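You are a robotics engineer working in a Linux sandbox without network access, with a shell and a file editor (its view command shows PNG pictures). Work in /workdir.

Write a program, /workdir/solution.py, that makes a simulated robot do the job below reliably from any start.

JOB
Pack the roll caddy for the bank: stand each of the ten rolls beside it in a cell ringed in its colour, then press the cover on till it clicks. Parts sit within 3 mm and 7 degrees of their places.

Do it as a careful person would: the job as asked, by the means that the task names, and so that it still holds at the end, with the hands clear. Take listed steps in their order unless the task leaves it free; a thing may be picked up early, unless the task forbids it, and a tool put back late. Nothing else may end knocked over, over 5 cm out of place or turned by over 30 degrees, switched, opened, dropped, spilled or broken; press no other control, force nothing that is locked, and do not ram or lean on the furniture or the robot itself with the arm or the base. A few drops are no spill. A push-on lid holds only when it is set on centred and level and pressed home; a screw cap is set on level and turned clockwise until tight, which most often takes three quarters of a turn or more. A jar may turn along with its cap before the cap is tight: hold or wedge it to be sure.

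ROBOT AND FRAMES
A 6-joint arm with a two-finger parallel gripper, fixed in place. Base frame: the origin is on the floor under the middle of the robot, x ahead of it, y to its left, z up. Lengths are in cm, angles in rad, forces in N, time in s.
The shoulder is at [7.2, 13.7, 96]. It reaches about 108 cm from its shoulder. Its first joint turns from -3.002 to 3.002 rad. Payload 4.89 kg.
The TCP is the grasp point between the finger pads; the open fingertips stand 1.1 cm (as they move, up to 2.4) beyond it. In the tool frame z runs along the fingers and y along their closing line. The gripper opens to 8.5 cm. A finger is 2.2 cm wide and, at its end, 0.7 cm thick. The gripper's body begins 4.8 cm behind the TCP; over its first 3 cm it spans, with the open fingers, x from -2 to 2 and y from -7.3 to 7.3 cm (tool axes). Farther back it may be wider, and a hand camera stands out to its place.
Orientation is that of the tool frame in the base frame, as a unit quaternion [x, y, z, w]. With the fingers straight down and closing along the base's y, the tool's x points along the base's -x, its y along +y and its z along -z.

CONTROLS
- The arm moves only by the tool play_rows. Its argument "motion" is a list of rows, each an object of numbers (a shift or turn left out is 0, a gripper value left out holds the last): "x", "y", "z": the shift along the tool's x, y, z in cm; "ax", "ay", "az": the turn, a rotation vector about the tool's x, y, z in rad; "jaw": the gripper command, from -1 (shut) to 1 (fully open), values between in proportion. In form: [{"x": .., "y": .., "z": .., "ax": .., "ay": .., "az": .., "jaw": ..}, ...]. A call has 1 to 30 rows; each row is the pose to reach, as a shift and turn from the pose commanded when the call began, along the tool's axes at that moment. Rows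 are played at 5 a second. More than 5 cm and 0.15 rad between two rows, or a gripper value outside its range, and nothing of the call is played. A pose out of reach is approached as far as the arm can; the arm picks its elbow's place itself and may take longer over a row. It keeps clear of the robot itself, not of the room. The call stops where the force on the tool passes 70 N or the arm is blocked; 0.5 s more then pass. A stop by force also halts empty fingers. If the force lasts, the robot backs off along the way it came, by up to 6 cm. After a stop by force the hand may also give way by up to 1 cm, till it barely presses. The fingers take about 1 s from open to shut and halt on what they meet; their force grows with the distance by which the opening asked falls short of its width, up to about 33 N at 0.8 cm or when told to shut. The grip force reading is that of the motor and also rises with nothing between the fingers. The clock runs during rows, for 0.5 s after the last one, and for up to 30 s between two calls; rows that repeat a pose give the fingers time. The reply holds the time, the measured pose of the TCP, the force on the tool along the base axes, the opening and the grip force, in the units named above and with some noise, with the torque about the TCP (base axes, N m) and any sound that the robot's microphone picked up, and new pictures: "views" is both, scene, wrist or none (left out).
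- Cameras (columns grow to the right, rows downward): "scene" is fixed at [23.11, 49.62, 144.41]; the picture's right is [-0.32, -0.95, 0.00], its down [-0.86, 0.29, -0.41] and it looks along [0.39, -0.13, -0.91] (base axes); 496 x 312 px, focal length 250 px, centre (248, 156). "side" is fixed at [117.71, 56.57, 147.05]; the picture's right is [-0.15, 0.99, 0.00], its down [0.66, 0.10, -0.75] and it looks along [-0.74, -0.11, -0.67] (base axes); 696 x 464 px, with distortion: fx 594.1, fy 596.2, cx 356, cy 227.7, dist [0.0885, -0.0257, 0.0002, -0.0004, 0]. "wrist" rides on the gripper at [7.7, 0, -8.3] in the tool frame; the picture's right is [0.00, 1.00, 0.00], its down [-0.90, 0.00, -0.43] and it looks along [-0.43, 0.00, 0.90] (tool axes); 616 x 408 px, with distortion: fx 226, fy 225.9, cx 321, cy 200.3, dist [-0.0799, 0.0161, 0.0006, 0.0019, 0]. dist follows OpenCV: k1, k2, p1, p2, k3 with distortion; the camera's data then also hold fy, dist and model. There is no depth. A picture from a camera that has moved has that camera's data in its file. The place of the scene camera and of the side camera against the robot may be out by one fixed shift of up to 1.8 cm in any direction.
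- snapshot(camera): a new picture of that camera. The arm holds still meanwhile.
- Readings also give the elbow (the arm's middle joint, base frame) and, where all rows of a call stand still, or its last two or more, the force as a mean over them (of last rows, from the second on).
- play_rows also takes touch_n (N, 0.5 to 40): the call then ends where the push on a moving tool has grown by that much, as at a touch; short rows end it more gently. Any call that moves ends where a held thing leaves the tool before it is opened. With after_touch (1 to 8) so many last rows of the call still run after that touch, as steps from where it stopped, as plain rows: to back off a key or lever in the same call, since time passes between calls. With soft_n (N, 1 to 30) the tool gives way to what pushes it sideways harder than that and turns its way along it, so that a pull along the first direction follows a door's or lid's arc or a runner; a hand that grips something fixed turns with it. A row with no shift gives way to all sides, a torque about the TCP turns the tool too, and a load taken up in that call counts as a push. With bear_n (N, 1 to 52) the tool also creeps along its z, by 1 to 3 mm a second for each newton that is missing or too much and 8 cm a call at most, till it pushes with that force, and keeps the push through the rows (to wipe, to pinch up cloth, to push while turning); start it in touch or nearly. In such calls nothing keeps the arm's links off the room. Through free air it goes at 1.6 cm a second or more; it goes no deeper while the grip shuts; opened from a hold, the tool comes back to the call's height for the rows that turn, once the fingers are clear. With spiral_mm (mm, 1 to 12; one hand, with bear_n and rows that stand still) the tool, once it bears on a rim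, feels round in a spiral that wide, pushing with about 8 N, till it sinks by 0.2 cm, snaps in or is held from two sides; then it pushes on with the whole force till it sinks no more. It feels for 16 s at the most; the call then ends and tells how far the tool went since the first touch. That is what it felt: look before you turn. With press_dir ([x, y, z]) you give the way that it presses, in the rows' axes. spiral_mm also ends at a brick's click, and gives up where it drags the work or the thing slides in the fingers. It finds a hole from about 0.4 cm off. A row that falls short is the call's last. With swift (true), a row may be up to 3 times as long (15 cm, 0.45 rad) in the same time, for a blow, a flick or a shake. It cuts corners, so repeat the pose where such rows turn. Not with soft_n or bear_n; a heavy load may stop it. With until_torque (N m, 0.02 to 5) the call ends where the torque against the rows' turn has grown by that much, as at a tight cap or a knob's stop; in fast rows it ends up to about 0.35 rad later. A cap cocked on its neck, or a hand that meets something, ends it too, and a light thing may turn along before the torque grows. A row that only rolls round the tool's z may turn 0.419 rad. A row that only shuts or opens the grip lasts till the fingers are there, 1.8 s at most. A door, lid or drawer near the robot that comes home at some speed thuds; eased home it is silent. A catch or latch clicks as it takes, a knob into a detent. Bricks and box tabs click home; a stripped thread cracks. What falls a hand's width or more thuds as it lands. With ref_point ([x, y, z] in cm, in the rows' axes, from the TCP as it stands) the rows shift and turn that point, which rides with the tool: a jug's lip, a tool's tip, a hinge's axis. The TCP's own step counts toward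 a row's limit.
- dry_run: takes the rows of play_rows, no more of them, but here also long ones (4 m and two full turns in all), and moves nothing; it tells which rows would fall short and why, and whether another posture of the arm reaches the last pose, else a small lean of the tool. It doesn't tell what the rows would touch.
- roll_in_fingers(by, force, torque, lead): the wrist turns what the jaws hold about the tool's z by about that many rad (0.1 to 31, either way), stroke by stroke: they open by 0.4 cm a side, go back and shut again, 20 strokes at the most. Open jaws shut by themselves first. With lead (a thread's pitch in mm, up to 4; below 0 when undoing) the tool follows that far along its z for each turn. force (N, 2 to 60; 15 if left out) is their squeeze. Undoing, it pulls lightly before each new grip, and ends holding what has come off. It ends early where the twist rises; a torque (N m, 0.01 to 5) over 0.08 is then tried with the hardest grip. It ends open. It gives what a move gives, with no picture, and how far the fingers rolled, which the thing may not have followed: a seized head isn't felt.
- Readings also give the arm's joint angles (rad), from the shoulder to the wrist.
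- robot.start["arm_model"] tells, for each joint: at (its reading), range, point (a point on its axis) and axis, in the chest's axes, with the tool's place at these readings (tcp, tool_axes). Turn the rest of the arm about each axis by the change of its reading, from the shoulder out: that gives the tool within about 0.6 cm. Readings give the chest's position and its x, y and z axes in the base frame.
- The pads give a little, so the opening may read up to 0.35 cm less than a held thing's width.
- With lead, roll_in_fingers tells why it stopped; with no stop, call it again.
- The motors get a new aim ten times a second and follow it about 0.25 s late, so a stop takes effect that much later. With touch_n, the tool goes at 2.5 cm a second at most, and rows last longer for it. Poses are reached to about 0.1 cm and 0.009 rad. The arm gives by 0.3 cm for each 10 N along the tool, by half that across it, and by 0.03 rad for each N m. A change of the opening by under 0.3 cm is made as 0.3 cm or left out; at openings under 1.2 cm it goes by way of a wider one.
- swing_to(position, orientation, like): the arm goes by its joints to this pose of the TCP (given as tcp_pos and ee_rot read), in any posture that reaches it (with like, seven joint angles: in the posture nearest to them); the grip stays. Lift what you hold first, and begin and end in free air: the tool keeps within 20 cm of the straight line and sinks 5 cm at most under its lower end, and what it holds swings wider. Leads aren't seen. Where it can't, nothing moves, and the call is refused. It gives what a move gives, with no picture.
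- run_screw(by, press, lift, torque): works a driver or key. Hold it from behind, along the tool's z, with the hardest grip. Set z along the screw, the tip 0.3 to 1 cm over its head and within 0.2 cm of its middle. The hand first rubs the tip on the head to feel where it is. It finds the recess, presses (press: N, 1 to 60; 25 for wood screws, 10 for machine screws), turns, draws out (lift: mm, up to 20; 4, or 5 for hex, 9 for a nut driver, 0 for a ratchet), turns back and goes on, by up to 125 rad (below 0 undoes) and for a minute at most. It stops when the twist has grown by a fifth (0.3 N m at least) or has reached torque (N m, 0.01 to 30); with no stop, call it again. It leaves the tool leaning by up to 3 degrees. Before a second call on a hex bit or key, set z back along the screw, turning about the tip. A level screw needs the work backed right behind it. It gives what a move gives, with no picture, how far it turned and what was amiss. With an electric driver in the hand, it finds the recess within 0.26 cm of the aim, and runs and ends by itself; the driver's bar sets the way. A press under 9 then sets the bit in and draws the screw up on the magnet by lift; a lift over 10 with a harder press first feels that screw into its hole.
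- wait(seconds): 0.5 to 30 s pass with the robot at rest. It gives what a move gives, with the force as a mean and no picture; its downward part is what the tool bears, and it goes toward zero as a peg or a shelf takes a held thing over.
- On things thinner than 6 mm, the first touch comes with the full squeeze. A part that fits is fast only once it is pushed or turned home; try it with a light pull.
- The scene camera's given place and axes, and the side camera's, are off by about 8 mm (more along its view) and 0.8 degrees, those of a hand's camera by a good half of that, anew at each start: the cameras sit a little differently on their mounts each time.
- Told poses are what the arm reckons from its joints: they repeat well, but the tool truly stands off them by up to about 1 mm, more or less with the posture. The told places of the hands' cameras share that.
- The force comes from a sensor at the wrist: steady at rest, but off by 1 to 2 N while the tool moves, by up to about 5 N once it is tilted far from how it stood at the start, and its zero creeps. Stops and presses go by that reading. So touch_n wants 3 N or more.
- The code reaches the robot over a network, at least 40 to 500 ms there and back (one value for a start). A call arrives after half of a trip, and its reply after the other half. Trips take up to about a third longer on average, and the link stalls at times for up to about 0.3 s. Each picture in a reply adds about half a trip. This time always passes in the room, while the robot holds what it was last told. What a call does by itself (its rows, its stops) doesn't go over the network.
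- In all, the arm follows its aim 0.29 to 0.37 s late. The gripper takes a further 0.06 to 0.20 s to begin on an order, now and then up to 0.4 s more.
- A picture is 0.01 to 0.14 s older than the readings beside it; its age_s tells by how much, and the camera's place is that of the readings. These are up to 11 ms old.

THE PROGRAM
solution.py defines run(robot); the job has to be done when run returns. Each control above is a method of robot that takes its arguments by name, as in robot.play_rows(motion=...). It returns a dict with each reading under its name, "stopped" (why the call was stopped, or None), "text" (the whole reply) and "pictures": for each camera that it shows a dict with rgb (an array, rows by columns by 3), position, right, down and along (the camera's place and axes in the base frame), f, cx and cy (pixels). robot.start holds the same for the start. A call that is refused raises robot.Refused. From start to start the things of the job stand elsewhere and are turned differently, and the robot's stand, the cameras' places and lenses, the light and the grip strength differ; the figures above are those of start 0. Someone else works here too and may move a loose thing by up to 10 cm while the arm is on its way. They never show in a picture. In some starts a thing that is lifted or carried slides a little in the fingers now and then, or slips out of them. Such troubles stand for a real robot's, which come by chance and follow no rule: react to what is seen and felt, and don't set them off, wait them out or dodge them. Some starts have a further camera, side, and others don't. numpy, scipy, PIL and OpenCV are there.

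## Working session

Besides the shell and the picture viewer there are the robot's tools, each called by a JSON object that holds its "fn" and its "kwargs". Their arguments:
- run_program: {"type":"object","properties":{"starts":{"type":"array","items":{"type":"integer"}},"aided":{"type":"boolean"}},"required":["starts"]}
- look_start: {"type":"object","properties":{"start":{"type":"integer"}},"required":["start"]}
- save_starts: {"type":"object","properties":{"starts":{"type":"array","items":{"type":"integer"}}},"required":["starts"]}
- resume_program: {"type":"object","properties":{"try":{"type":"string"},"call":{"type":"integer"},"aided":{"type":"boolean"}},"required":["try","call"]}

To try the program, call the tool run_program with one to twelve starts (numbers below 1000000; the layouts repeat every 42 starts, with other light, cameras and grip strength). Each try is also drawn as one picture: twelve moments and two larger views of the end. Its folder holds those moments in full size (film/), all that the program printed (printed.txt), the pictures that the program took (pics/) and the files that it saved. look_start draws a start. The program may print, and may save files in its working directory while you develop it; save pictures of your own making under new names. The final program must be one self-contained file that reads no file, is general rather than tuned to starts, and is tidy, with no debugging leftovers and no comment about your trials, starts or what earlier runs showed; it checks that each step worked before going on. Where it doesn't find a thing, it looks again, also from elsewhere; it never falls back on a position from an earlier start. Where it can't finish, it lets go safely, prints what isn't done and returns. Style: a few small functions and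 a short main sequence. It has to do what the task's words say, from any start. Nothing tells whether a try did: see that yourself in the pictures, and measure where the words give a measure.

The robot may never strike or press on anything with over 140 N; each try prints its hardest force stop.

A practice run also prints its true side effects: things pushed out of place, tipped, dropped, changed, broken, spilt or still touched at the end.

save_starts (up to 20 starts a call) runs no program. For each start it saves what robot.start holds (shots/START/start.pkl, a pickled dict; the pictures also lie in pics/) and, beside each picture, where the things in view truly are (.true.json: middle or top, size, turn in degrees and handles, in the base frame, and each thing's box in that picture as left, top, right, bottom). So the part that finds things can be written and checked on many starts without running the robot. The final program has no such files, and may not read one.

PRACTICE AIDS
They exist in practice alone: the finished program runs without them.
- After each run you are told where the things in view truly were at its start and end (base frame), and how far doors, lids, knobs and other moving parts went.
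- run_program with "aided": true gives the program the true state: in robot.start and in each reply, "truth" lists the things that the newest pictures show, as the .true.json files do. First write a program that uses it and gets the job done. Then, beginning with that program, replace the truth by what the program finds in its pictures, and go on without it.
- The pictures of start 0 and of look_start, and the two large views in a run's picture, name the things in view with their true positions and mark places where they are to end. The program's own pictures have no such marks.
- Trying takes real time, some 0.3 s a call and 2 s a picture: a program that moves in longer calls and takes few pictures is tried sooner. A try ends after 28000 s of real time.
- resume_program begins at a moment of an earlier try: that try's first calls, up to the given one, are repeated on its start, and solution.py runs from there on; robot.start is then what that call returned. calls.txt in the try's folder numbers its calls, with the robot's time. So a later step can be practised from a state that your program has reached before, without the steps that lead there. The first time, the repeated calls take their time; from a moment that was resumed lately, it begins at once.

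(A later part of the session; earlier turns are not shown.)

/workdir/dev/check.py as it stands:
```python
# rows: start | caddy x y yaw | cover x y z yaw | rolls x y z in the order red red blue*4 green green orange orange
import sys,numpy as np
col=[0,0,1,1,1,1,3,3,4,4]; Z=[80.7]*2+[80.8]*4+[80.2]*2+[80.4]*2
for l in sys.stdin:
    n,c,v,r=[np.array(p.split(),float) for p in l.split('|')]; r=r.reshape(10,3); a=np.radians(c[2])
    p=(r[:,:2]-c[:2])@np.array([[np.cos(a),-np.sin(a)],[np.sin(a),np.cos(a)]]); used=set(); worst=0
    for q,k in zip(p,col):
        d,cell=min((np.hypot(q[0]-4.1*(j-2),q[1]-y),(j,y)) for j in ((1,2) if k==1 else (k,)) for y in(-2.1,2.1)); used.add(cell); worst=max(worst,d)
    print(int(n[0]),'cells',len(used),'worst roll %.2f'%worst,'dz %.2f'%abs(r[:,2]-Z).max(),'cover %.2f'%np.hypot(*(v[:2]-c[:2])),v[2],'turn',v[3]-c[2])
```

{"fn": "run_program", "kwargs": {"starts": [1025,1026,1027,1028,1029,1030,1031,1032,1033]}}

```text
start 1025: the program ran to its end; ended at 623 s after 269 calls; force stops 0; side effects: none; picture: runs/022_start1025/film.png
truly, at the start (base frame, cm): roll caddy middle [65.9, 64.5, 77.8], turned -45.0 degrees; red coin roll middle [38.9, 76.4, 79.9], turned -134.0 degrees; red coin roll middle [50.0, 74.1, 79.9], turned 37.0 degrees; blue coin roll middle [81.8, 50.2, 77.5], turned -152.0 degrees; blue coin roll middle [77.9, 48.1, 77.5], turned -152.0 degrees; blue coin roll middle [74.0, 46.0, 77.5], turned -152.0 degrees; blue coin roll middle [70.1, 43.9, 77.5], turned -152.0 degrees; green coin roll middle [42.1, 62.9, 79.4], turned -86.0 degrees; green coin roll middle [55.4, 81.2, 79.4], turned -73.0 degrees; orange coin roll middle [45.9, 76.4, 79.6], turned -45.0 degrees; orange coin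 roll middle [46.0, 87.1, 79.6], turned 32.0 degrees; caddy cover middle [57.4, 55.9, 80.6], turned -45.0 degrees
truly, at the end (base frame, cm): roll caddy middle [65.9, 64.5, 77.8], turned -45.0 degrees; red coin roll middle [61.6, 71.7, 80.7], turned -149.0 degrees; red coin roll middle [58.6, 68.8, 80.7], turned 28.0 degrees; blue coin roll middle [67.4, 66.1, 80.8], turned 53.0 degrees; blue coin roll middle [61.6, 65.9, 80.8], turned -35.0 degrees; blue coin roll middle [64.5, 68.9, 80.8], turned 75.0 degrees; blue coin roll middle [64.3, 63.0, 80.8], turned 15.0 degrees; green coin roll middle [70.3, 63.1, 80.2], turned -101.0 degrees; green coin roll middle [67.3, 60.1, 80.2], turned -89.0 degrees; orange coin roll middle [70.3, 57.1, 80.4], turned -70.0 degrees; orange coin roll middle [73.2, 60.2, 80.4], turned 62.0 degrees; caddy cover middle [65.9, 64.5, 82.8], turned -45.0 degrees; nickel middle [65.1, 80.6, 76.5], turned -45.0 degrees; nickel middle [67.0, 78.7, 76.5], turned 5.0 degrees; nickel middle [67.0, 82.6, 76.5], turned 105.0 degrees; coin tray middle [68.2, 79.5, 77.3], turned -45.0 degrees
Looking again: the orange roll slipped out of the fingers.
The caddy is packed and its cover has clicked on.

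start 1026: the program ran to its end; ended at 619 s after 239 calls; force stops 0; side effects: none; picture: runs/022_start1026/film.png
truly, at the start (base frame, cm): roll caddy middle [53.3, 75.6, 77.8], turned -44.0 degrees; red coin roll middle [35.1, 88.0, 79.9], turned 96.0 degrees; red coin roll middle [38.0, 84.2, 79.9], turned 146.0 degrees; blue coin roll middle [69.8, 58.2, 77.5], turned -136.0 degrees; blue coin roll middle [66.6, 55.2, 77.5], turned -136.0 degrees; blue coin roll middle [63.5, 52.1, 77.5], turned -136.0 degrees; blue coin roll middle [60.3, 49.1, 77.5], turned -136.0 degrees; green coin roll middle [27.8, 82.3, 79.4], turned -65.0 degrees; green coin roll middle [40.7, 95.0, 79.4], turned 87.0 degrees; orange coin roll middle [32.7, 80.3, 79.6], turned 101.0 degrees; orange coin roll middle [29.7, 93.6, 79.6], turned 115.0 degrees; caddy cover middle [44.5, 67.1, 80.6], turned -50.0 degrees
truly, at the end (base frame, cm): roll caddy middle [53.3, 75.6, 77.8], turned -44.0 degrees; red coin roll middle [48.9, 82.9, 80.7], turned 93.0 degrees; red coin roll middle [46.0, 79.8, 80.7], turned 122.0 degrees; blue coin roll middle [51.8, 74.0, 80.8], turned 57.0 degrees; blue coin roll middle [48.8, 77.0, 80.8], turned 76.0 degrees; blue coin roll middle [54.7, 77.2, 80.8], turned 6.0 degrees; blue coin roll middle [51.7, 80.0, 80.8], turned 46.0 degrees; green coin roll middle [54.8, 71.3, 80.2], turned -88.0 degrees; green coin roll middle [57.8, 74.3, 80.2], turned 64.0 degrees; orange coin roll middle [57.8, 68.3, 80.4], turned 37.0 degrees; orange coin roll middle [60.8, 71.4, 80.4], turned 111.0 degrees; caddy cover middle [53.3, 75.6, 82.8], turned -44.0 degrees; nickel middle [54.4, 91.2, 76.5], turned -45.0 degrees; nickel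 middle [56.4, 89.3, 76.5], turned 5.0 degrees; coin tray middle [57.6, 90.2, 77.3], turned -45.0 degrees; nickel middle [58.3, 87.4, 76.5], turned 55.0 degrees
The caddy is packed and its cover has clicked on.

start 1027: the program ran to its end; ended at 523 s after 237 calls; force stops 0; side effects: none; picture: runs/022_start1027/film.png
truly, at the start (base frame, cm): roll caddy middle [50.7, 64.2, 77.8], turned -47.0 degrees; red coin roll middle [19.6, 74.5, 79.9], turned 173.0 degrees; red coin roll middle [37.3, 72.5, 79.9], turned 4.0 degrees; blue coin roll middle [62.3, 48.6, 77.5], turned -131.0 degrees; blue coin roll middle [59.4, 45.3, 77.5], turned -131.0 degrees; blue coin roll middle [56.5, 42.0, 77.5], turned -131.0 degrees; blue coin roll middle [53.6, 38.7, 77.5], turned -131.0 degrees; green coin roll middle [28.2, 77.5, 79.4], turned 55.0 degrees; green coin roll middle [42.1, 77.1, 79.4], turned 5.0 degrees; orange coin roll middle [33.9, 67.9, 79.6], turned -120.0 degrees; orange coin roll middle [35.4, 81.3, 79.6], turned 0.0 degrees; caddy cover middle [42.8, 53.8, 80.6], turned -49.0 degrees; roll rest middle [57.9, 43.6, 76.4], turned -41.0 degrees
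truly, at the end (base frame, cm): roll caddy middle [50.7, 64.2, 77.8], turned -47.0 degrees; red coin roll middle [46.7, 71.7, 80.7], turned 156.0 degrees; red coin roll middle [43.6, 68.7, 80.7], turned -3.0 degrees; blue coin roll middle [49.4, 68.6, 80.8], turned 72.0 degrees; blue coin roll middle [49.2, 62.8, 80.8], turned 123.0 degrees; blue coin roll middle [52.1, 65.7, 80.8], turned 123.0 degrees; blue coin roll middle [46.4, 65.7, 80.8], turned 72.0 degrees; green coin roll middle [52.1, 59.8, 80.2], turned 38.0 degrees; green coin roll middle [55.1, 62.7, 80.2], turned -12.0 degrees; orange coin roll middle [54.8, 56.7, 80.4], turned 173.0 degrees; orange coin roll middle [57.9, 59.7, 80.4], turned -57.0 degrees; caddy cover middle [50.7, 64.2, 82.8], turned -47.0 degrees; nickel middle [50.9, 80.6, 76.5], turned -45.0 degrees; nickel middle [52.8, 78.7, 76.5], turned 5.0 degrees; coin tray middle [54.1, 79.5, 77.3], turned -45.0 degrees; nickel middle [54.7, 76.8, 76.5], turned 55.0 degrees
The caddy is packed and its cover has clicked on.

start 1028: the program ran to its end; ended at 664 s after 295 calls; force stops 0; side effects: none; picture: runs/022_start1028/film.png
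truly, at the start (base frame, cm): roll caddy middle [65.7, 63.2, 77.8], turned -46.0 degrees; red coin roll middle [45.2, 73.8, 79.9], turned 8.0 degrees; red coin roll middle [46.9, 66.6, 79.9], turned -12.0 degrees; blue coin roll middle [78.0, 49.2, 77.5], turned -130.0 degrees; blue coin roll middle [75.2, 45.9, 77.5], turned -130.0 degrees; blue coin roll middle [72.4, 42.5, 77.5], turned -130.0 degrees; blue coin roll middle [69.5, 39.1, 77.5], turned -130.0 degrees; green coin roll middle [41.2, 81.8, 79.4], turned 91.0 degrees; green coin roll middle [54.9, 78.1, 79.4], turned -94.0 degrees; orange coin roll middle [38.8, 75.7, 79.6], turned 177.0 degrees; orange coin roll middle [47.5, 81.1, 79.6], turned -78.0 degrees; caddy cover middle [55.4, 54.9, 80.6], turned -52.0 degrees
truly, at the end (base frame, cm): roll caddy middle [65.7, 63.2, 77.8], turned -46.0 degrees; red coin roll middle [61.6, 70.6, 80.7], turned 0.0 degrees; red coin roll middle [58.6, 67.6, 80.7], turned -18.0 degrees; blue coin roll middle [61.4, 64.7, 80.8], turned -37.0 degrees; blue coin roll middle [67.3, 64.7, 80.8], turned 54.0 degrees; blue coin roll middle [64.3, 67.7, 80.8], turned 84.0 degrees; blue coin roll middle [64.2, 61.7, 80.8], turned 14.0 degrees; green coin roll middle [70.1, 61.8, 80.2], turned 65.0 degrees; green coin roll middle [67.1, 58.8, 80.2], turned -110.0 degrees; orange coin roll middle [72.9, 58.8, 80.4], turned -164.0 degrees; orange coin roll middle [69.9, 55.8, 80.4], turned -145.0 degrees; caddy cover middle [65.7, 63.2, 82.8], turned -46.0 degrees; nickel middle [65.1, 80.6, 76.5], turned -45.0 degrees; nickel middle [67.0, 78.7, 76.5], turned 5.0 degrees; nickel middle [67.0, 82.6, 76.5], turned 105.0 degrees; coin tray middle [68.2, 79.5, 77.3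], turned -45.0 degrees
Looking again: the orange roll slipped out of the fingers.
The caddy is packed and its cover has clicked on.

start 1029: the program ran to its end; ended at 535 s after 238 calls; force stops 0; side effects: none; picture: runs/022_start1029/film.png
truly, at the start (base frame, cm): roll caddy middle [55.3, 68.0, 77.8], turned -45.0 degrees; red coin roll middle [36.2, 79.3, 79.9], turned 171.0 degrees; red coin roll middle [35.6, 72.4, 79.9], turned 14.0 degrees; blue coin roll middle [67.9, 52.4, 77.5], turned -132.0 degrees; blue coin roll middle [65.0, 49.1, 77.5], turned -132.0 degrees; blue coin roll middle [62.0, 45.9, 77.5], turned -132.0 degrees; blue coin roll middle [59.0, 42.6, 77.5], turned -132.0 degrees; green coin roll middle [36.7, 66.3, 79.4], turned -38.0 degrees; green coin roll middle [46.0, 80.8, 79.4], turned -106.0 degrees; orange coin roll middle [29.7, 78.7, 79.6], turned 46.0 degrees; orange coin roll middle [41.3, 87.0, 79.6], turned -19.0 degrees; caddy cover middle [47.8, 58.4, 80.6], turned -46.0 degrees; roll rest middle [63.5, 47.5, 76.4], turned -42.0 degrees
truly, at the end (base frame, cm): roll caddy middle [55.3, 68.0, 77.8], turned -45.0 degrees; red coin roll middle [48.0, 72.4, 80.7], turned 166.0 degrees; red coin roll middle [51.0, 75.4, 80.7], turned 9.0 degrees; blue coin roll middle [50.9, 69.5, 80.8], turned -35.0 degrees; blue coin roll middle [56.8, 69.5, 80.8], turned 144.0 degrees; blue coin roll middle [53.7, 66.5, 80.8], turned 15.0 degrees; blue coin roll middle [53.8, 72.4, 80.8], turned 75.0 degrees; green coin roll middle [56.7, 63.7, 80.2], turned -123.0 degrees; green coin roll middle [59.7, 66.7, 80.2], turned -121.0 degrees; orange coin roll middle [62.5, 63.7, 80.4], turned 71.0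 degrees; orange coin roll middle [59.6, 60.7, 80.4], turned -95.0 degrees; caddy cover middle [55.3, 68.0, 82.8], turned -45.0 degrees; nickel middle [54.4, 84.2, 76.5], turned -45.0 degrees; nickel middle [56.3, 82.3, 76.5], turned 5.0 degrees; coin tray middle [57.6, 83.1, 77.3], turned -45.0 degrees; nickel middle [56.4, 86.1, 76.5], turned 105.0 degrees
The caddy is packed and its cover has clicked on.

start 1030: the program ran to its end; ended at 542 s after 236 calls; force stops 0; side effects: none; picture: runs/022_start1030/film.png
truly, at the start (base frame, cm): roll caddy middle [60.0, 55.4, 77.8], turned -47.0 degrees; red coin roll middle [38.2, 63.0, 79.9], turned -81.0 degrees; red coin roll middle [44.2, 66.6, 79.9], turned 66.0 degrees; blue coin roll middle [72.1, 42.1, 77.5], turned -135.0 degrees; blue coin roll middle [69.0, 39.0, 77.5], turned -135.0 degrees; blue coin roll middle [65.8, 35.9, 77.5], turned -135.0 degrees; blue coin roll middle [62.7, 32.8, 77.5], turned -135.0 degrees; green coin roll middle [29.3, 73.1, 79.4], turned -91.0 degrees; green coin roll middle [50.6, 66.8, 79.4], turned 72.0 degrees; orange coin roll middle [46.7, 62.8, 79.6], turned 134.0 degrees; orange coin roll middle [37.5, 74.3, 79.6], turned 71.0 degrees; caddy cover middle [46.2, 49.2, 80.6], turned -40.0 degrees; roll rest middle [67.4, 37.4, 76.4], turned -45.0 degrees
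truly, at the end (base frame, cm): roll caddy middle [60.0, 55.4, 77.8], turned -47.0 degrees; red coin roll middle [52.9, 60.1, 80.7], turned -90.0 degrees; red coin roll middle [56.0, 62.9, 80.7], turned 59.0 degrees; blue coin roll middle [58.5, 54.0, 80.8], turned 122.0 degrees; blue coin roll middle [61.6, 56.9, 80.8], turned 12.0 degrees; blue coin roll middle [55.7, 57.0, 80.8], turned 72.0 degrees; blue coin roll middle [58.8, 60.0, 80.8], turned -58.0 degrees; green coin roll middle [64.4, 53.9, 80.2], turned -119.0 degrees; green coin roll middle [61.3, 51.0, 80.2], turned 54.0 degrees; orange coin roll middle [64.0, 48.0, 80.4], turned 46.0 degrees; orange coin roll middle [67.1, 50.8, 80.4], turned 93.0 degrees; caddy cover middle [60.0, 55.4, 82.8], turned -47.0 degrees; nickel middle [58.0, 73.6, 76.5], turned -45.0 degrees; nickel middle [59.9, 71.7, 76.5], turned 5.0 degrees; nickel middle [59.9, 75.5, 76.5], turned 105.0 degrees; coin tray middle [61.1, 72.5, 77.3], turned -45.0 degrees
The caddy is packed and its cover has clicked on.

start 1031: the program ran to its end; ended at 536 s after 237 calls; force stops 0; side effects: none; picture: runs/022_start1031/film.png
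truly, at the start (base frame, cm): roll caddy middle [51.2, 70.8, 77.8], turned -47.0 degrees; red coin roll middle [28.3, 89.1, 79.9], turned 79.0 degrees; red coin roll middle [29.2, 79.0, 79.9], turned -38.0 degrees; blue coin roll middle [64.2, 57.1, 77.5], turned -130.0 degrees; blue coin roll middle [61.4, 53.8, 77.5], turned -130.0 degrees; blue coin roll middle [58.6, 50.4, 77.5], turned -130.0 degrees; blue coin roll middle [55.8, 47.0, 77.5], turned -130.0 degrees; green coin roll middle [31.5, 82.8, 79.4], turned -159.0 degrees; green coin roll middle [36.3, 78.5, 79.4], turned -94.0 degrees; orange coin roll middle [30.9, 72.6, 79.6], turned 157.0 degrees; orange coin roll middle [38.0, 88.4, 79.6], turned 16.0 degrees; caddy cover middle [41.6, 62.9, 80.6], turned -45.0 degrees
truly, at the end (base frame, cm): roll caddy middle [51.2, 70.8, 77.8], turned -47.0 degrees; red coin roll middle [47.3, 78.3, 80.7], turned 62.0 degrees; red coin roll middle [44.2, 75.4, 80.7], turned -46.0 degrees; blue coin roll middle [52.8, 72.3, 80.8], turned 2.0 degrees; blue coin roll middle [46.9, 72.5, 80.8], turned 72.0 degrees; blue coin roll middle [49.6, 69.4, 80.8], turned 122.0 degrees; blue coin roll middle [50.1, 75.3, 80.8], turned 42.0 degrees; green coin roll middle [52.5, 66.5, 80.2], turned -177.0 degrees; green coin roll middle [55.6, 69.3, 80.2], turned -111.0 degrees; orange coin roll middle [55.3, 63.4, 80.4], turned 140.0 degrees; orange coin roll middle [58.4, 66.2, 80.4], turned 58.0 degrees; caddy cover middle [51.2, 70.8, 82.8], turned -47.0 degrees; nickel middle [50.9, 87.7, 76.5], turned -45.0 degrees; nickel middle [52.8, 85.8, 76.5], turned 5.0 degrees; nickel middle [54.7, 83.9, 76.5], turned 55.0 degrees; coin tray middle [54.1, 86.6, 77.3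], turned -45.0 degrees
The caddy is packed and its cover has clicked on.

start 1032: the program ran to its end; ended at 539 s after 237 calls; force stops 0; side effects: none; picture: runs/022_start1032/film.png
truly, at the start (base frame, cm): roll caddy middle [54.7, 53.4, 77.8], turned -41.0 degrees; red coin roll middle [27.5, 75.0, 79.9], turned -95.0 degrees; red coin roll middle [39.2, 59.7, 79.9], turned 36.0 degrees; blue coin roll middle [67.4, 36.2, 77.5], turned -143.0 degrees; blue coin roll middle [63.9, 33.5, 77.5], turned -143.0 degrees; blue coin roll middle [60.4, 30.8, 77.5], turned -143.0 degrees; blue coin roll middle [56.9, 28.1, 77.5], turned -143.0 degrees; green coin roll middle [28.0, 61.3, 79.4], turned -138.0 degrees; green coin roll middle [44.1, 66.6, 79.4], turned -100.0 degrees; orange coin roll middle [34.3, 64.6, 79.6], turned -84.0 degrees; orange coin roll middle [38.0, 71.5, 79.6], turned -6.0 degrees; caddy cover middle [44.2, 45.3, 80.6], turned -46.0 degrees
truly, at the end (base frame, cm): roll caddy middle [54.7, 53.4, 77.8], turned -41.0 degrees; red coin roll middle [50.0, 60.4, 80.7], turned -106.0 degrees; red coin roll middle [47.2, 57.1, 80.7], turned 24.0 degrees; blue coin roll middle [53.1, 57.7, 80.8], turned 78.0 degrees; blue coin roll middle [56.1, 54.9, 80.8], turned 149.0 degrees; blue coin roll middle [50.3, 54.5, 80.8], turned -31.0 degrees; blue coin roll middle [53.4, 51.8, 80.8], turned 19.0 degrees; green coin roll middle [56.5, 49.1, 80.2], turned -170.0 degrees; green coin roll middle [59.2, 52.3, 80.2], turned -112.0 degrees; orange coin roll middle [59.6, 46.4, 80.4], turned -146.0 degrees; orange coin roll middle [62.4, 49.6, 80.4], turned -57.0 degrees; caddy cover middle [54.7, 53.4, 82.8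], turned -41.0 degrees; nickel middle [54.4, 70.0, 76.5], turned -45.0 degrees; nickel middle [56.4, 68.1, 76.5], turned 5.0 degrees; nickel middle [56.4, 72.0, 76.5], turned 105.0 degrees; coin tray middle [57.6, 68.9, 77.3], turned -45.0 degrees
The caddy is packed and its cover has clicked on.

start 1033: the program ran to its end; ended at 662 s after 279 calls; force stops 0; side effects: none; picture: runs/022_start1033/film.png
truly, at the start (base frame, cm): roll caddy middle [63.7, 58.8, 77.8], turned -48.0 degrees; red coin roll middle [36.8, 67.8, 79.9], turned -141.0 degrees; red coin roll middle [49.8, 68.5, 79.9], turned 134.0 degrees; blue coin roll middle [78.1, 48.3, 77.5], turned -127.0 degrees; blue coin roll middle [75.4, 44.8, 77.5], turned -127.0 degrees; blue coin roll middle [72.8, 41.3, 77.5], turned -127.0 degrees; blue coin roll middle [70.1, 37.8, 77.5], turned -127.0 degrees; green coin roll middle [31.0, 69.3, 79.4], turned 3.0 degrees; green coin roll middle [54.9, 73.5, 79.4], turned -96.0 degrees; orange coin roll middle [44.0, 66.2, 79.6], turned -80.0 degrees; orange coin roll middle [47.8, 80.8, 79.6], turned 66.0 degrees; caddy cover middle [52.6, 50.4, 80.6], turned -45.0 degrees
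truly, at the end (base frame, cm): roll caddy middle [63.7, 58.8, 77.8], turned -48.0 degrees; red coin roll middle [59.9, 66.4, 80.7], turned -159.0 degrees; red coin roll middle [56.6, 63.5, 80.7], turned 126.0 degrees; blue coin roll middle [62.6, 63.3, 80.8], turned 42.0 degrees; blue coin roll middle [59.3, 60.5, 80.8], turned -49.0 degrees; blue coin roll middle [62.1, 57.4, 80.8], turned -26.0 degrees; blue coin roll middle [65.3, 60.2, 80.8], turned 11.0 degrees; green coin roll middle [68.0, 57.2, 80.2], turned -14.0 degrees; green coin roll middle [64.9, 54.4, 80.2], turned -114.0 degrees; orange coin roll middle [70.8, 54.1, 80.4], turned -131.0 degrees; orange coin roll middle [67.5, 51.3, 80.4], turned -2.0 degrees; caddy cover middle [63.7, 58.8, 82.8], turned -49.0 degrees; nickel middle [61.5, 77.1, 76.5], turned -45.0 degrees; nickel middle [63.4, 75.2, 76.5], turned 5.0 degrees; nickel middle [63.5, 79.1, 76.5], turned 105.0 degrees; coin tray middle [64.7, 76.0, 77.3], turned -45.0 degrees
The caddy is packed and its cover has clicked on.
```

```bash
cd /workdir && python dev/check.py <<'E'
1025|65.9 64.5 -45|65.9 64.5 82.8 -45|61.6 71.7 80.7 58.6 68.8 80.7 67.4 66.1 80.8 61.6 65.9 80.8 64.5 68.9 80.8 64.3 63.0 80.8 70.3 63.1 80.2 67.3 60.1 80.2 70.3 57.1 80.4 73.2 60.2 80.4
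1026|53.3 75.6 -44|53.3 75.6 82.8 -44|48.9 82.9 80.7 46.0 79.8 80.7 51.8 74.0 80.8 48.8 77.0 80.8 54.7 77.2 80.8 51.7 80.0 80.8 54.8 71.3 80.2 57.8 74.3 80.2 57.8 68.3 80.4 60.8 71.4 80.4
1027|50.7 64.2 -47|50.7 64.2 82.8 -47|46.7 71.7 80.7 43.6 68.7 80.7 49.4 68.6 80.8 49.2 62.8 80.8 52.1 65.7 80.8 46.4 65.7 80.8 52.1 59.8 80.2 55.1 62.7 80.2 54.8 56.7 80.4 57.9 59.7 80.4
1028|65.7 63.2 -46|65.7 63.2 82.8 -46|61.6 70.6 80.7 58.6 67.6 80.7 61.4 64.7 80.8 67.3 64.7 80.8 64.3 67.7 80.8 64.2 61.7 80.8 70.1 61.8 80.2 67.1 58.8 80.2 72.9 58.8 80.4 69.9 55.8 80.4
1029|55.3 68.0 -45|55.3 68.0 82.8 -45|48.0 72.4 80.7 51.0 75.4 80.7 50.9 69.5 80.8 56.8 69.5 80.8 53.7 66.5 80.8 53.8 72.4 80.8 56.7 63.7 80.2 59.7 66.7 80.2 62.5 63.7 80.4 59.6 60.7 80.4
1030|60.0 55.4 -47|60.0 55.4 82.8 -47|52.9 60.1 80.7 56.0 62.9 80.7 58.5 54.0 80.8 61.6 56.9 80.8 55.7 57.0 80.8 58.8 60.0 80.8 64.4 53.9 80.2 61.3 51.0 80.2 64.0 48.0 80.4 67.1 50.8 80.4
1031|51.2 70.8 -47|51.2 70.8 82.8 -47|47.3 78.3 80.7 44.2 75.4 80.7 52.8 72.3 80.8 46.9 72.5 80.8 49.6 69.4 80.8 50.1 75.3 80.8 52.5 66.5 80.2 55.6 69.3 80.2 55.3 63.4 80.4 58.4 66.2 80.4
1032|54.7 53.4 -41|54.7 53.4 82.8 -41|50.0 60.4 80.7 47.2 57.1 80.7 53.1 57.7 80.8 56.1 54.9 80.8 50.3 54.5 80.8 53.4 51.8 80.8 56.5 49.1 80.2 59.2 52.3 80.2 59.6 46.4 80.4 62.4 49.6 80.4
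1033|63.7 58.8 -48|63.7 58.8 82.8 -49|59.9 66.4 80.7 56.6 63.5 80.7 62.6 63.3 80.8 59.3 60.5 80.8 62.1 57.4 80.8 65.3 60.2 80.8 68.0 57.2 80.2 64.9 54.4 80.2 70.8 54.1 80.4 67.5 51.3 80.4
E
cmp solution.py final_v1.py && echo same; grep -h "Looking\|Not done" runs/02[0-9]_*/printed.txt | sort | uniq -c
```

```text
1025 cells 10 worst roll 0.15 dz 0.00 cover 0.00 82.8 turn 0.0
1026 cells 10 worst roll 0.14 dz 0.00 cover 0.00 82.8 turn 0.0
1027 cells 10 worst roll 0.15 dz 0.00 cover 0.00 82.8 turn 0.0
1028 cells 10 worst roll 0.11 dz 0.00 cover 0.00 82.8 turn 0.0
1029 cells 10 worst roll 0.12 dz 0.00 cover 0.00 82.8 turn 0.0
1030 cells 10 worst roll 0.18 dz 0.00 cover 0.00 82.8 turn 0.0
1031 cells 10 worst roll 0.17 dz 0.00 cover 0.00 82.8 turn 0.0
1032 cells 10 worst roll 0.13 dz 0.00 cover 0.00 82.8 turn 0.0
1033 cells 10 worst roll 0.16 dz 0.00 cover 0.00 82.8 turn -1.0
same
      1 Looking again: the cover is not where it was seen.
      3 Looking again: the orange roll slipped out of the fingers.
      2 Looking again: the red roll slipped out of the fingers.
```

{"fn": "run_program", "kwargs": {"starts": [1034,1035,1036,1037,1038,1039,1040,1041,1042]}}

```text
start 1034: the program ran to its end; ended at 598 s after 238 calls; force stops 0; side effects: none; picture: runs/023_start1034/film.png
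truly, at the start (base frame, cm): roll caddy middle [47.5, 67.5, 77.8], turned -49.0 degrees; red coin roll middle [29.4, 82.2, 79.9], turned -163.0 degrees; red coin roll middle [31.4, 75.4, 79.9], turned -166.0 degrees; blue coin roll middle [60.2, 52.5, 77.5], turned -127.0 degrees; blue coin roll middle [57.6, 48.9, 77.5], turned -127.0 degrees; blue coin roll middle [54.9, 45.4, 77.5], turned -127.0 degrees; blue coin roll middle [52.3, 41.9, 77.5], turned -127.0 degrees; green coin roll middle [22.2, 81.5, 79.4], turned 87.0 degrees; green coin roll middle [36.1, 82.7, 79.4], turned -13.0 degrees; orange coin roll middle [21.6, 69.5, 79.6], turned 6.0 degrees; orange coin roll middle [25.7, 86.8, 79.6], turned -87.0 degrees; caddy cover middle [36.9, 59.1, 80.6], turned -43.0 degrees; roll rest middle [56.2, 47.2, 76.4], turned -37.0 degrees
truly, at the end (base frame, cm): roll caddy middle [47.5, 67.5, 77.8], turned -49.0 degrees; red coin roll middle [40.6, 72.3, 80.7], turned 178.0 degrees; red coin roll middle [43.8, 75.1, 80.7], turned -176.0 degrees; blue coin roll middle [43.2, 69.3, 80.8], turned 80.0 degrees; blue coin roll middle [49.1, 68.8, 80.8], turned 130.0 degrees; blue coin roll middle [45.9, 66.1, 80.8], turned 120.0 degrees; blue coin roll middle [46.4, 71.9, 80.8], turned 70.0 degrees; green coin roll middle [51.8, 65.7, 80.2], turned 69.0 degrees; green coin roll middle [48.6, 62.9, 80.2], turned -23.0 degrees; orange coin roll middle [51.2, 59.9, 80.4], turned 25.0 degrees; orange coin roll middle [54.4, 62.5, 80.4], turned -82.0 degrees; caddy cover middle [47.5, 67.5, 82.8], turned -49.0 degrees; nickel middle [47.4, 84.1, 76.5], turned -45.0 degrees; nickel middle [49.3, 82.2, 76.5], turned 5.0 degrees; nickel middle [51.2, 80.3, 76.5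], turned 55.0 degrees; coin tray middle [50.6, 83.1, 77.3], turned -45.0 degrees
The caddy is packed and its cover has clicked on.

start 1035: the program ran to its end; ended at 597 s after 238 calls; force stops 0; side effects: none; picture: runs/023_start1035/film.png
truly, at the start (base frame, cm): roll caddy middle [48.2, 61.0, 77.8], turned -45.0 degrees; red coin roll middle [25.0, 74.0, 79.9], turned -97.0 degrees; red coin roll middle [32.5, 65.7, 79.9], turned 73.0 degrees; blue coin roll middle [58.3, 45.8, 77.5], turned -127.0 degrees; blue coin roll middle [55.6, 42.3, 77.5], turned -127.0 degrees; blue coin roll middle [52.9, 38.9, 77.5], turned -127.0 degrees; blue coin roll middle [50.2, 35.4, 77.5], turned -127.0 degrees; green coin roll middle [16.7, 71.1, 79.4], turned -79.0 degrees; green coin roll middle [32.1, 72.6, 79.4], turned -93.0 degrees; orange coin roll middle [28.3, 68.6, 79.6], turned 134.0 degrees; orange coin roll middle [36.0, 78.1, 79.6], turned 18.0 degrees; caddy cover middle [39.0, 51.8, 80.6], turned -45.0 degrees; roll rest middle [54.2, 40.6, 76.4], turned -37.0 degrees
truly, at the end (base frame, cm): roll caddy middle [48.2, 61.0, 77.8], turned -45.0 degrees; red coin roll middle [43.9, 68.4, 80.7], turned -112.0 degrees; red coin roll middle [41.0, 65.3, 80.7], turned 67.0 degrees; blue coin roll middle [43.8, 62.3, 80.8], turned -35.0 degrees; blue coin roll middle [49.7, 62.5, 80.8], turned 145.0 degrees; blue coin roll middle [46.8, 59.5, 80.8], turned 15.0 degrees; blue coin roll middle [46.8, 65.4, 80.8], turned 75.0 degrees; green coin roll middle [52.6, 59.6, 80.2], turned -104.0 degrees; green coin roll middle [49.7, 56.6, 80.2], turned -108.0 degrees; orange coin roll middle [55.6, 56.6, 80.4], turned 49.0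 degrees; orange coin roll middle [52.6, 53.7, 80.4], turned -47.0 degrees; caddy cover middle [48.2, 61.0, 82.8], turned -45.0 degrees; nickel middle [47.4, 77.1, 76.5], turned -45.0 degrees; nickel middle [49.3, 75.2, 76.5], turned 5.0 degrees; coin tray middle [50.6, 76.0, 77.3], turned -45.0 degrees; nickel middle [51.2, 73.3, 76.5], turned 55.0 degrees
The caddy is packed and its cover has clicked on.

start 1036: the program ran to its end; ended at 551 s after 237 calls; force stops 0; side effects: none; picture: runs/023_start1036/film.png
truly, at the start (base frame, cm): roll caddy middle [58.8, 50.4, 77.8], turned -45.0 degrees; red coin roll middle [40.4, 60.3, 79.9], turned 105.0 degrees; red coin roll middle [44.1, 56.4, 79.9], turned 17.0 degrees; blue coin roll middle [72.9, 34.3, 77.5], turned -150.0 degrees; blue coin roll middle [69.1, 32.1, 77.5], turned -150.0 degrees; blue coin roll middle [65.2, 29.9, 77.5], turned -150.0 degrees; blue coin roll middle [61.4, 27.7, 77.5], turned -150.0 degrees; green coin roll middle [34.0, 71.4, 79.4], turned -5.0 degrees; green coin roll middle [49.1, 60.5, 79.4], turned 112.0 degrees; orange coin roll middle [37.9, 50.8, 79.6], turned 167.0 degrees; orange coin roll middle [38.0, 66.7, 79.6], turned -51.0 degrees; caddy cover middle [48.8, 41.3, 80.6], turned -43.0 degrees; roll rest middle [67.1, 31.0, 76.4], turned -60.0 degrees
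truly, at the end (base frame, cm): roll caddy middle [58.8, 50.4, 77.8], turned -45.0 degrees; red coin roll middle [54.6, 57.7, 80.7], turned 91.0 degrees; red coin roll middle [51.5, 54.8, 80.7], turned 12.0 degrees; blue coin roll middle [60.3, 51.8, 80.8], turned 145.0 degrees; blue coin roll middle [54.4, 51.8, 80.8], turned -35.0 degrees; blue coin roll middle [57.4, 54.8, 80.8], turned 85.0 degrees; blue coin roll middle [57.3, 48.9, 80.8], turned 15.0 degrees; green coin roll middle [60.3, 46.0, 80.2], turned -40.0 degrees; green coin roll middle [63.2, 49.0, 80.2], turned 106.0 degrees; orange coin roll middle [66.2, 46.1, 80.4], turned 72.0 degrees; orange coin roll middle [63.1, 43.0, 80.4], turned -106.0 degrees; caddy cover middle [58.8, 50.4, 82.8], turned -45.0 degrees; nickel middle [58.0, 66.5, 76.5], turned -45.0 degrees; nickel middle [59.9, 64.6, 76.5], turned 5.0 degrees; nickel middle [59.9, 68.5, 76.5], turned 105.0 degrees; coin tray middle [61.1, 65.4, 77.3], turned -45.0 degrees
The caddy is packed and its cover has clicked on.

start 1037: the program ran to its end; ended at 585 s after 239 calls; force stops 0; side effects: none; picture: runs/023_start1037/film.png
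truly, at the start (base frame, cm): roll caddy middle [61.8, 53.2, 77.8], turned -43.0 degrees; red coin roll middle [44.2, 59.6, 79.9], turned -5.0 degrees; red coin roll middle [46.5, 70.6, 79.9], turned 10.0 degrees; blue coin roll middle [75.1, 35.9, 77.5], turned -136.0 degrees; blue coin roll middle [72.0, 32.9, 77.5], turned -136.0 degrees; blue coin roll middle [68.8, 29.8, 77.5], turned -136.0 degrees; blue coin roll middle [65.7, 26.8, 77.5], turned -136.0 degrees; green coin roll middle [50.4, 65.2, 79.4], turned 151.0 degrees; green coin roll middle [53.9, 68.3, 79.4], turned 69.0 degrees; orange coin roll middle [39.9, 54.3, 79.6], turned 95.0 degrees; orange coin roll middle [33.6, 72.7, 79.6], turned 4.0 degrees; caddy cover middle [51.5, 45.9, 80.6], turned -45.0 degrees; roll rest middle [70.4, 31.3, 76.4], turned -46.0 degrees
truly, at the end (base frame, cm): roll caddy middle [61.8, 53.2, 77.8], turned -43.0 degrees; red coin roll middle [57.3, 60.3, 80.7], turned -17.0 degrees; red coin roll middle [54.3, 57.3, 80.7], turned -3.0 degrees; blue coin roll middle [57.4, 54.4, 80.8], turned 48.0 degrees; blue coin roll middle [63.2, 54.7, 80.8], turned 147.0 degrees; blue coin roll middle [60.3, 57.5, 80.8], turned 88.0 degrees; blue coin roll middle [60.3, 51.6, 80.8], turned 17.0 degrees; green coin roll middle [63.4, 48.8, 80.2], turned 128.0 degrees; green coin roll middle [66.2, 52.0, 80.2], turned 46.0 degrees; orange coin roll middle [69.3, 49.2, 80.4], turned -12.0 degrees; orange coin roll middle [66.4, 46.1, 80.4], turned -58.0 degrees; caddy cover middle [61.8, 53.2, 82.8], turned -43.0 degrees; nickel middle [61.5, 70.0, 76.5], turned -45.0 degrees; nickel middle [63.4, 68.1, 76.5], turned 5.0 degrees; nickel middle [63.5, 72.0, 76.5], turned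 105.0 degrees; coin tray middle [64.7, 69.0, 77.3], turned -45.0 degrees
The caddy is packed and its cover has clicked on.

start 1038: the program ran to its end; ended at 629 s after 238 calls; force stops 0; side effects: none; picture: runs/023_start1038/film.png
truly, at the start (base frame, cm): roll caddy middle [47.2, 67.3, 77.8], turned -45.0 degrees; red coin roll middle [20.6, 87.6, 79.9], turned -158.0 degrees; red coin roll middle [31.6, 76.8, 79.9], turned -26.0 degrees; blue coin roll middle [60.0, 55.0, 77.5], turned -131.0 degrees; blue coin roll middle [57.0, 51.7, 77.5], turned -131.0 degrees; blue coin roll middle [54.1, 48.4, 77.5], turned -131.0 degrees; blue coin roll middle [51.2, 45.1, 77.5], turned -131.0 degrees; green coin roll middle [23.8, 70.7, 79.4], turned -144.0 degrees; green coin roll middle [39.5, 82.9, 79.4], turned -90.0 degrees; orange coin roll middle [26.4, 74.3, 79.6], turned 8.0 degrees; orange coin roll middle [31.4, 84.3, 79.6], turned 115.0 degrees; caddy cover middle [35.7, 58.1, 80.6], turned -44.0 degrees; roll rest middle [55.6, 50.1, 76.4], turned -41.0 degrees
truly, at the end (base frame, cm): roll caddy middle [47.2, 67.3, 77.8], turned -45.0 degrees; red coin roll middle [42.9, 74.6, 80.7], turned -174.0 degrees; red coin roll middle [40.0, 71.7, 80.7], turned -31.0 degrees; blue coin roll middle [45.9, 71.7, 80.8], turned 45.0 degrees; blue coin roll middle [45.8, 65.9, 80.8], turned 125.0 degrees; blue coin roll middle [48.7, 68.9, 80.8], turned 14.0 degrees; blue coin roll middle [42.8, 68.8, 80.8], turned 75.0 degrees; green coin roll middle [48.7, 63.0, 80.2], turned -169.0 degrees; green coin roll middle [51.6, 65.9, 80.2], turned -104.0 degrees; orange coin roll middle [51.6, 60.0, 80.4], turned -57.0 degrees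; orange coin roll middle [54.5, 63.0, 80.4], turned 139.0 degrees; caddy cover middle [47.2, 67.3, 82.8], turned -45.0 degrees; nickel middle [47.3, 84.2, 76.5], turned -45.0 degrees; nickel middle [49.3, 82.3, 76.5], turned 5.0 degrees; nickel middle [51.2, 80.3, 76.5], turned 55.0 degrees; coin tray middle [50.5, 83.1, 77.3], turned -45.0 degrees
The caddy is packed and its cover has clicked on.

start 1039: the program ran to its end; ended at 572 s after 238 calls; force stops 0; side effects: none; picture: runs/023_start1039/film.png
truly, at the start (base frame, cm): roll caddy middle [51.3, 71.3, 77.8], turned -47.0 degrees; red coin roll middle [27.1, 87.9, 79.9], turned 113.0 degrees; red coin roll middle [31.0, 83.2, 79.9], turned -80.0 degrees; blue coin roll middle [65.3, 57.3, 77.5], turned -137.0 degrees; blue coin roll middle [62.1, 54.3, 77.5], turned -137.0 degrees; blue coin roll middle [58.9, 51.4, 77.5], turned -137.0 degrees; blue coin roll middle [55.6, 48.4, 77.5], turned -137.0 degrees; green coin roll middle [20.6, 87.3, 79.4], turned 51.0 degrees; green coin roll middle [36.6, 84.0, 79.4], turned 0.0 degrees; orange coin roll middle [28.3, 75.9, 79.6], turned -92.0 degrees; orange coin roll middle [33.4, 89.4, 79.6], turned -28.0 degrees; caddy cover middle [44.1, 61.9, 80.6], turned -44.0 degrees; roll rest middle [60.5, 52.8, 76.4], turned -47.0 degrees
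truly, at the end (base frame, cm): roll caddy middle [51.3, 71.3, 77.8], turned -47.0 degrees; red coin roll middle [47.2, 78.7, 80.7], turned 96.0 degrees; red coin roll middle [44.1, 75.9, 80.7], turned -87.0 degrees; blue coin roll middle [52.8, 72.8, 80.8], turned 3.0 degrees; blue coin roll middle [49.9, 75.7, 80.8], turned 43.0 degrees; blue coin roll middle [49.7, 69.8, 80.8], turned 123.0 degrees; blue coin roll middle [46.9, 72.8, 80.8], turned 73.0 degrees; green coin roll middle [52.5, 66.8, 80.2], turned 24.0 degrees; green coin roll middle [55.7, 69.7, 80.2], turned -7.0 degrees; orange coin roll middle [55.4, 63.8, 80.4], turned -160.0 degrees; orange coin roll middle [58.5, 66.7, 80.4], turned -25.0 degrees; caddy cover middle [51.3, 71.3, 82.8], turned -47.0 degrees; nickel middle [50.9, 87.7, 76.5], turned -45.0 degrees; nickel middle [52.8, 85.8, 76.5], turned 5.0 degrees; nickel middle [54.7, 83.9, 76.5], turned 55.0 degrees; coin tray middle [54.1, 86.6, 77.3], turned -45.0 degrees
The caddy is packed and its cover has clicked on.

start 1040: the program ran to its end; ended at 597 s after 258 calls; force stops 0; side effects: none; picture: runs/023_start1040/film.png
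truly, at the start (base frame, cm): roll caddy middle [62.4, 53.9, 77.8], turned -45.0 degrees; red coin roll middle [33.3, 58.4, 79.9], turned -90.0 degrees; red coin roll middle [54.6, 66.5, 79.9], turned -114.0 degrees; blue coin roll middle [78.2, 38.9, 77.5], turned -131.0 degrees; blue coin roll middle [75.3, 35.6, 77.5], turned -131.0 degrees; blue coin roll middle [72.4, 32.3, 77.5], turned -131.0 degrees; blue coin roll middle [69.5, 29.0, 77.5], turned -131.0 degrees; green coin roll middle [39.5, 61.2, 79.4], turned -66.0 degrees; green coin roll middle [45.4, 56.1, 79.4], turned -65.0 degrees; orange coin roll middle [37.6, 56.0, 79.6], turned 180.0 degrees; orange coin roll middle [40.1, 76.3, 79.6], turned -139.0 degrees; caddy cover middle [55.4, 41.5, 80.6], turned 137.0 degrees; roll rest middle [73.9, 33.9, 76.4], turned -41.0 degrees
truly, at the end (base frame, cm): roll caddy middle [62.4, 53.9, 77.8], turned -45.0 degrees; red coin roll middle [55.1, 58.2, 80.7], turned -95.0 degrees; red coin roll middle [58.1, 61.2, 80.7], turned -108.0 degrees; blue coin roll middle [58.0, 55.3, 80.8], turned -35.0 degrees; blue coin roll middle [63.9, 55.4, 80.8], turned -26.0 degrees; blue coin roll middle [60.9, 58.4, 80.8], turned -45.0 degrees; blue coin roll middle [60.8, 52.4, 80.8], turned 15.0 degrees; green coin roll middle [66.8, 52.5, 80.2], turned -81.0 degrees; green coin roll middle [63.8, 49.5, 80.2], turned -71.0 degrees; orange coin roll middle [66.7, 46.6, 80.4], turned 154.0 degrees; orange coin roll middle [69.7, 49.6, 80.4], turned 166.0 degrees; caddy cover middle [62.4, 53.9, 82.8], turned 135.0 degrees; nickel middle [61.5, 70.0, 76.5], turned -45.0 degrees; nickel middle [63.4, 68.1, 76.5], turned 5.0 degrees; nickel middle [63.5, 72.0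, 76.5], turned 105.0 degrees; coin tray middle [64.7, 68.9, 77.3], turned -45.0 degrees
The caddy is packed and its cover has clicked on.

start 1041: the program ran to its end; ended at 535 s after 237 calls; force stops 0; side effects: none; picture: runs/023_start1041/film.png
truly, at the start (base frame, cm): roll caddy middle [47.5, 66.7, 77.8], turned -48.0 degrees; red coin roll middle [33.2, 88.0, 79.9], turned -145.0 degrees; red coin roll middle [34.4, 74.8, 79.9], turned -108.0 degrees; blue coin roll middle [62.9, 56.7, 77.5], turned -135.0 degrees; blue coin roll middle [59.8, 53.6, 77.5], turned -135.0 degrees; blue coin roll middle [56.7, 50.5, 77.5], turned -135.0 degrees; blue coin roll middle [53.6, 47.4, 77.5], turned -135.0 degrees; green coin roll middle [24.7, 80.5, 79.4], turned -179.0 degrees; green coin roll middle [36.9, 84.0, 79.4], turned -78.0 degrees; orange coin roll middle [29.1, 68.9, 79.6], turned -4.0 degrees; orange coin roll middle [27.0, 90.2, 79.6], turned -123.0 degrees; caddy cover middle [39.0, 58.8, 80.6], turned -45.0 degrees
truly, at the end (base frame, cm): roll caddy middle [47.5, 66.7, 77.8], turned -48.0 degrees; red coin roll middle [40.4, 71.4, 80.7], turned -163.0 degrees; red coin roll middle [43.5, 74.3, 80.7], turned -116.0 degrees; blue coin roll middle [46.4, 71.1, 80.8], turned 43.0 degrees; blue coin roll middle [46.0, 65.4, 80.8], turned 123.0 degrees; blue coin roll middle [49.1, 68.1, 80.8], turned 12.0 degrees; blue coin roll middle [43.2, 68.3, 80.8], turned 72.0 degrees; green coin roll middle [48.7, 62.4, 80.2], turned 153.0 degrees; green coin roll middle [51.9, 65.2, 80.2], turned -95.0 degrees; orange coin roll middle [51.5, 59.2, 80.4], turned -112.0 degrees; orange coin roll middle [54.5, 62.0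, 80.4], turned -92.0 degrees; caddy cover middle [47.5, 66.7, 82.8], turned -48.0 degrees; nickel middle [47.4, 84.1, 76.5], turned -45.0 degrees; nickel middle [49.3, 82.2, 76.5], turned 5.0 degrees; nickel middle [51.2, 80.3, 76.5], turned 55.0 degrees; coin tray middle [50.6, 83.1, 77.3], turned -45.0 degrees
The caddy is packed and its cover has clicked on.

start 1042: the program ran to its end; ended at 568 s after 237 calls; force stops 0; side effects: none; picture: runs/023_start1042/film.png
truly, at the start (base frame, cm): roll caddy middle [47.3, 66.8, 77.8], turned -45.0 degrees; red coin roll middle [19.5, 90.4, 79.9], turned 47.0 degrees; red coin roll middle [32.5, 78.5, 79.9], turned 20.0 degrees; blue coin roll middle [59.2, 53.7, 77.5], turned -126.0 degrees; blue coin roll middle [56.7, 50.2, 77.5], turned -126.0 degrees; blue coin roll middle [54.1, 46.6, 77.5], turned -126.0 degrees; blue coin roll middle [51.5, 43.0, 77.5], turned -126.0 degrees; green coin roll middle [21.1, 76.8, 79.4], turned -60.0 degrees; green coin roll middle [27.4, 82.8, 79.4], turned -24.0 degrees; orange coin roll middle [27.3, 73.4, 79.6], turned 38.0 degrees; orange coin roll middle [31.7, 89.9, 79.6], turned 131.0 degrees; caddy cover middle [37.8, 58.4, 80.6], turned -42.0 degrees
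truly, at the end (base frame, cm): roll caddy middle [47.3, 66.8, 77.8], turned -45.0 degrees; red coin roll middle [43.0, 74.2, 80.7], turned 32.0 degrees; red coin roll middle [40.0, 71.0, 80.7], turned 16.0 degrees; blue coin roll middle [45.8, 65.4, 80.8], turned 125.0 degrees; blue coin roll middle [42.9, 68.3, 80.8], turned 75.0 degrees; blue coin roll middle [45.8, 71.3, 80.8], turned 45.0 degrees; blue coin roll middle [48.7, 68.3, 80.8], turned 5.0 degrees; green coin roll middle [51.8, 65.4, 80.2], turned -85.0 degrees; green coin roll middle [48.7, 62.5, 80.2], turned -49.0 degrees; orange coin roll middle [51.6, 59.6, 80.4], turned 64.0 degrees; orange coin roll middle [54.6, 62.6, 80.4], turned 46.0 degrees; caddy cover middle [47.3, 66.8, 82.8], turned -45.0 degrees; nickel middle [47.3, 84.2, 76.5], turned -45.0 degrees; nickel middle [49.3, 82.3, 76.5], turned 5.0 degrees; nickel middle [51.2, 80.3, 76.5], turned 55.0 degrees; coin tray middle [50.5, 83.1, 77.3], turned -45.0 degrees
The caddy is packed and its cover has clicked on.
```

```bash
cd /workdir && cmp solution.py final_v1.py && echo same && python3 -m py_compile solution.py && wc -l solution.py && grep -nE "open\(|pickle|truth|imwrite|np\.load|np\.save" solution.py; ls runs | tail -3; ls runs/023 | head -20
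```

```text
same
1099 solution.py
023_start1040
023_start1041
023_start1042ls: cannot access 'runs/023': No such file or directory
```

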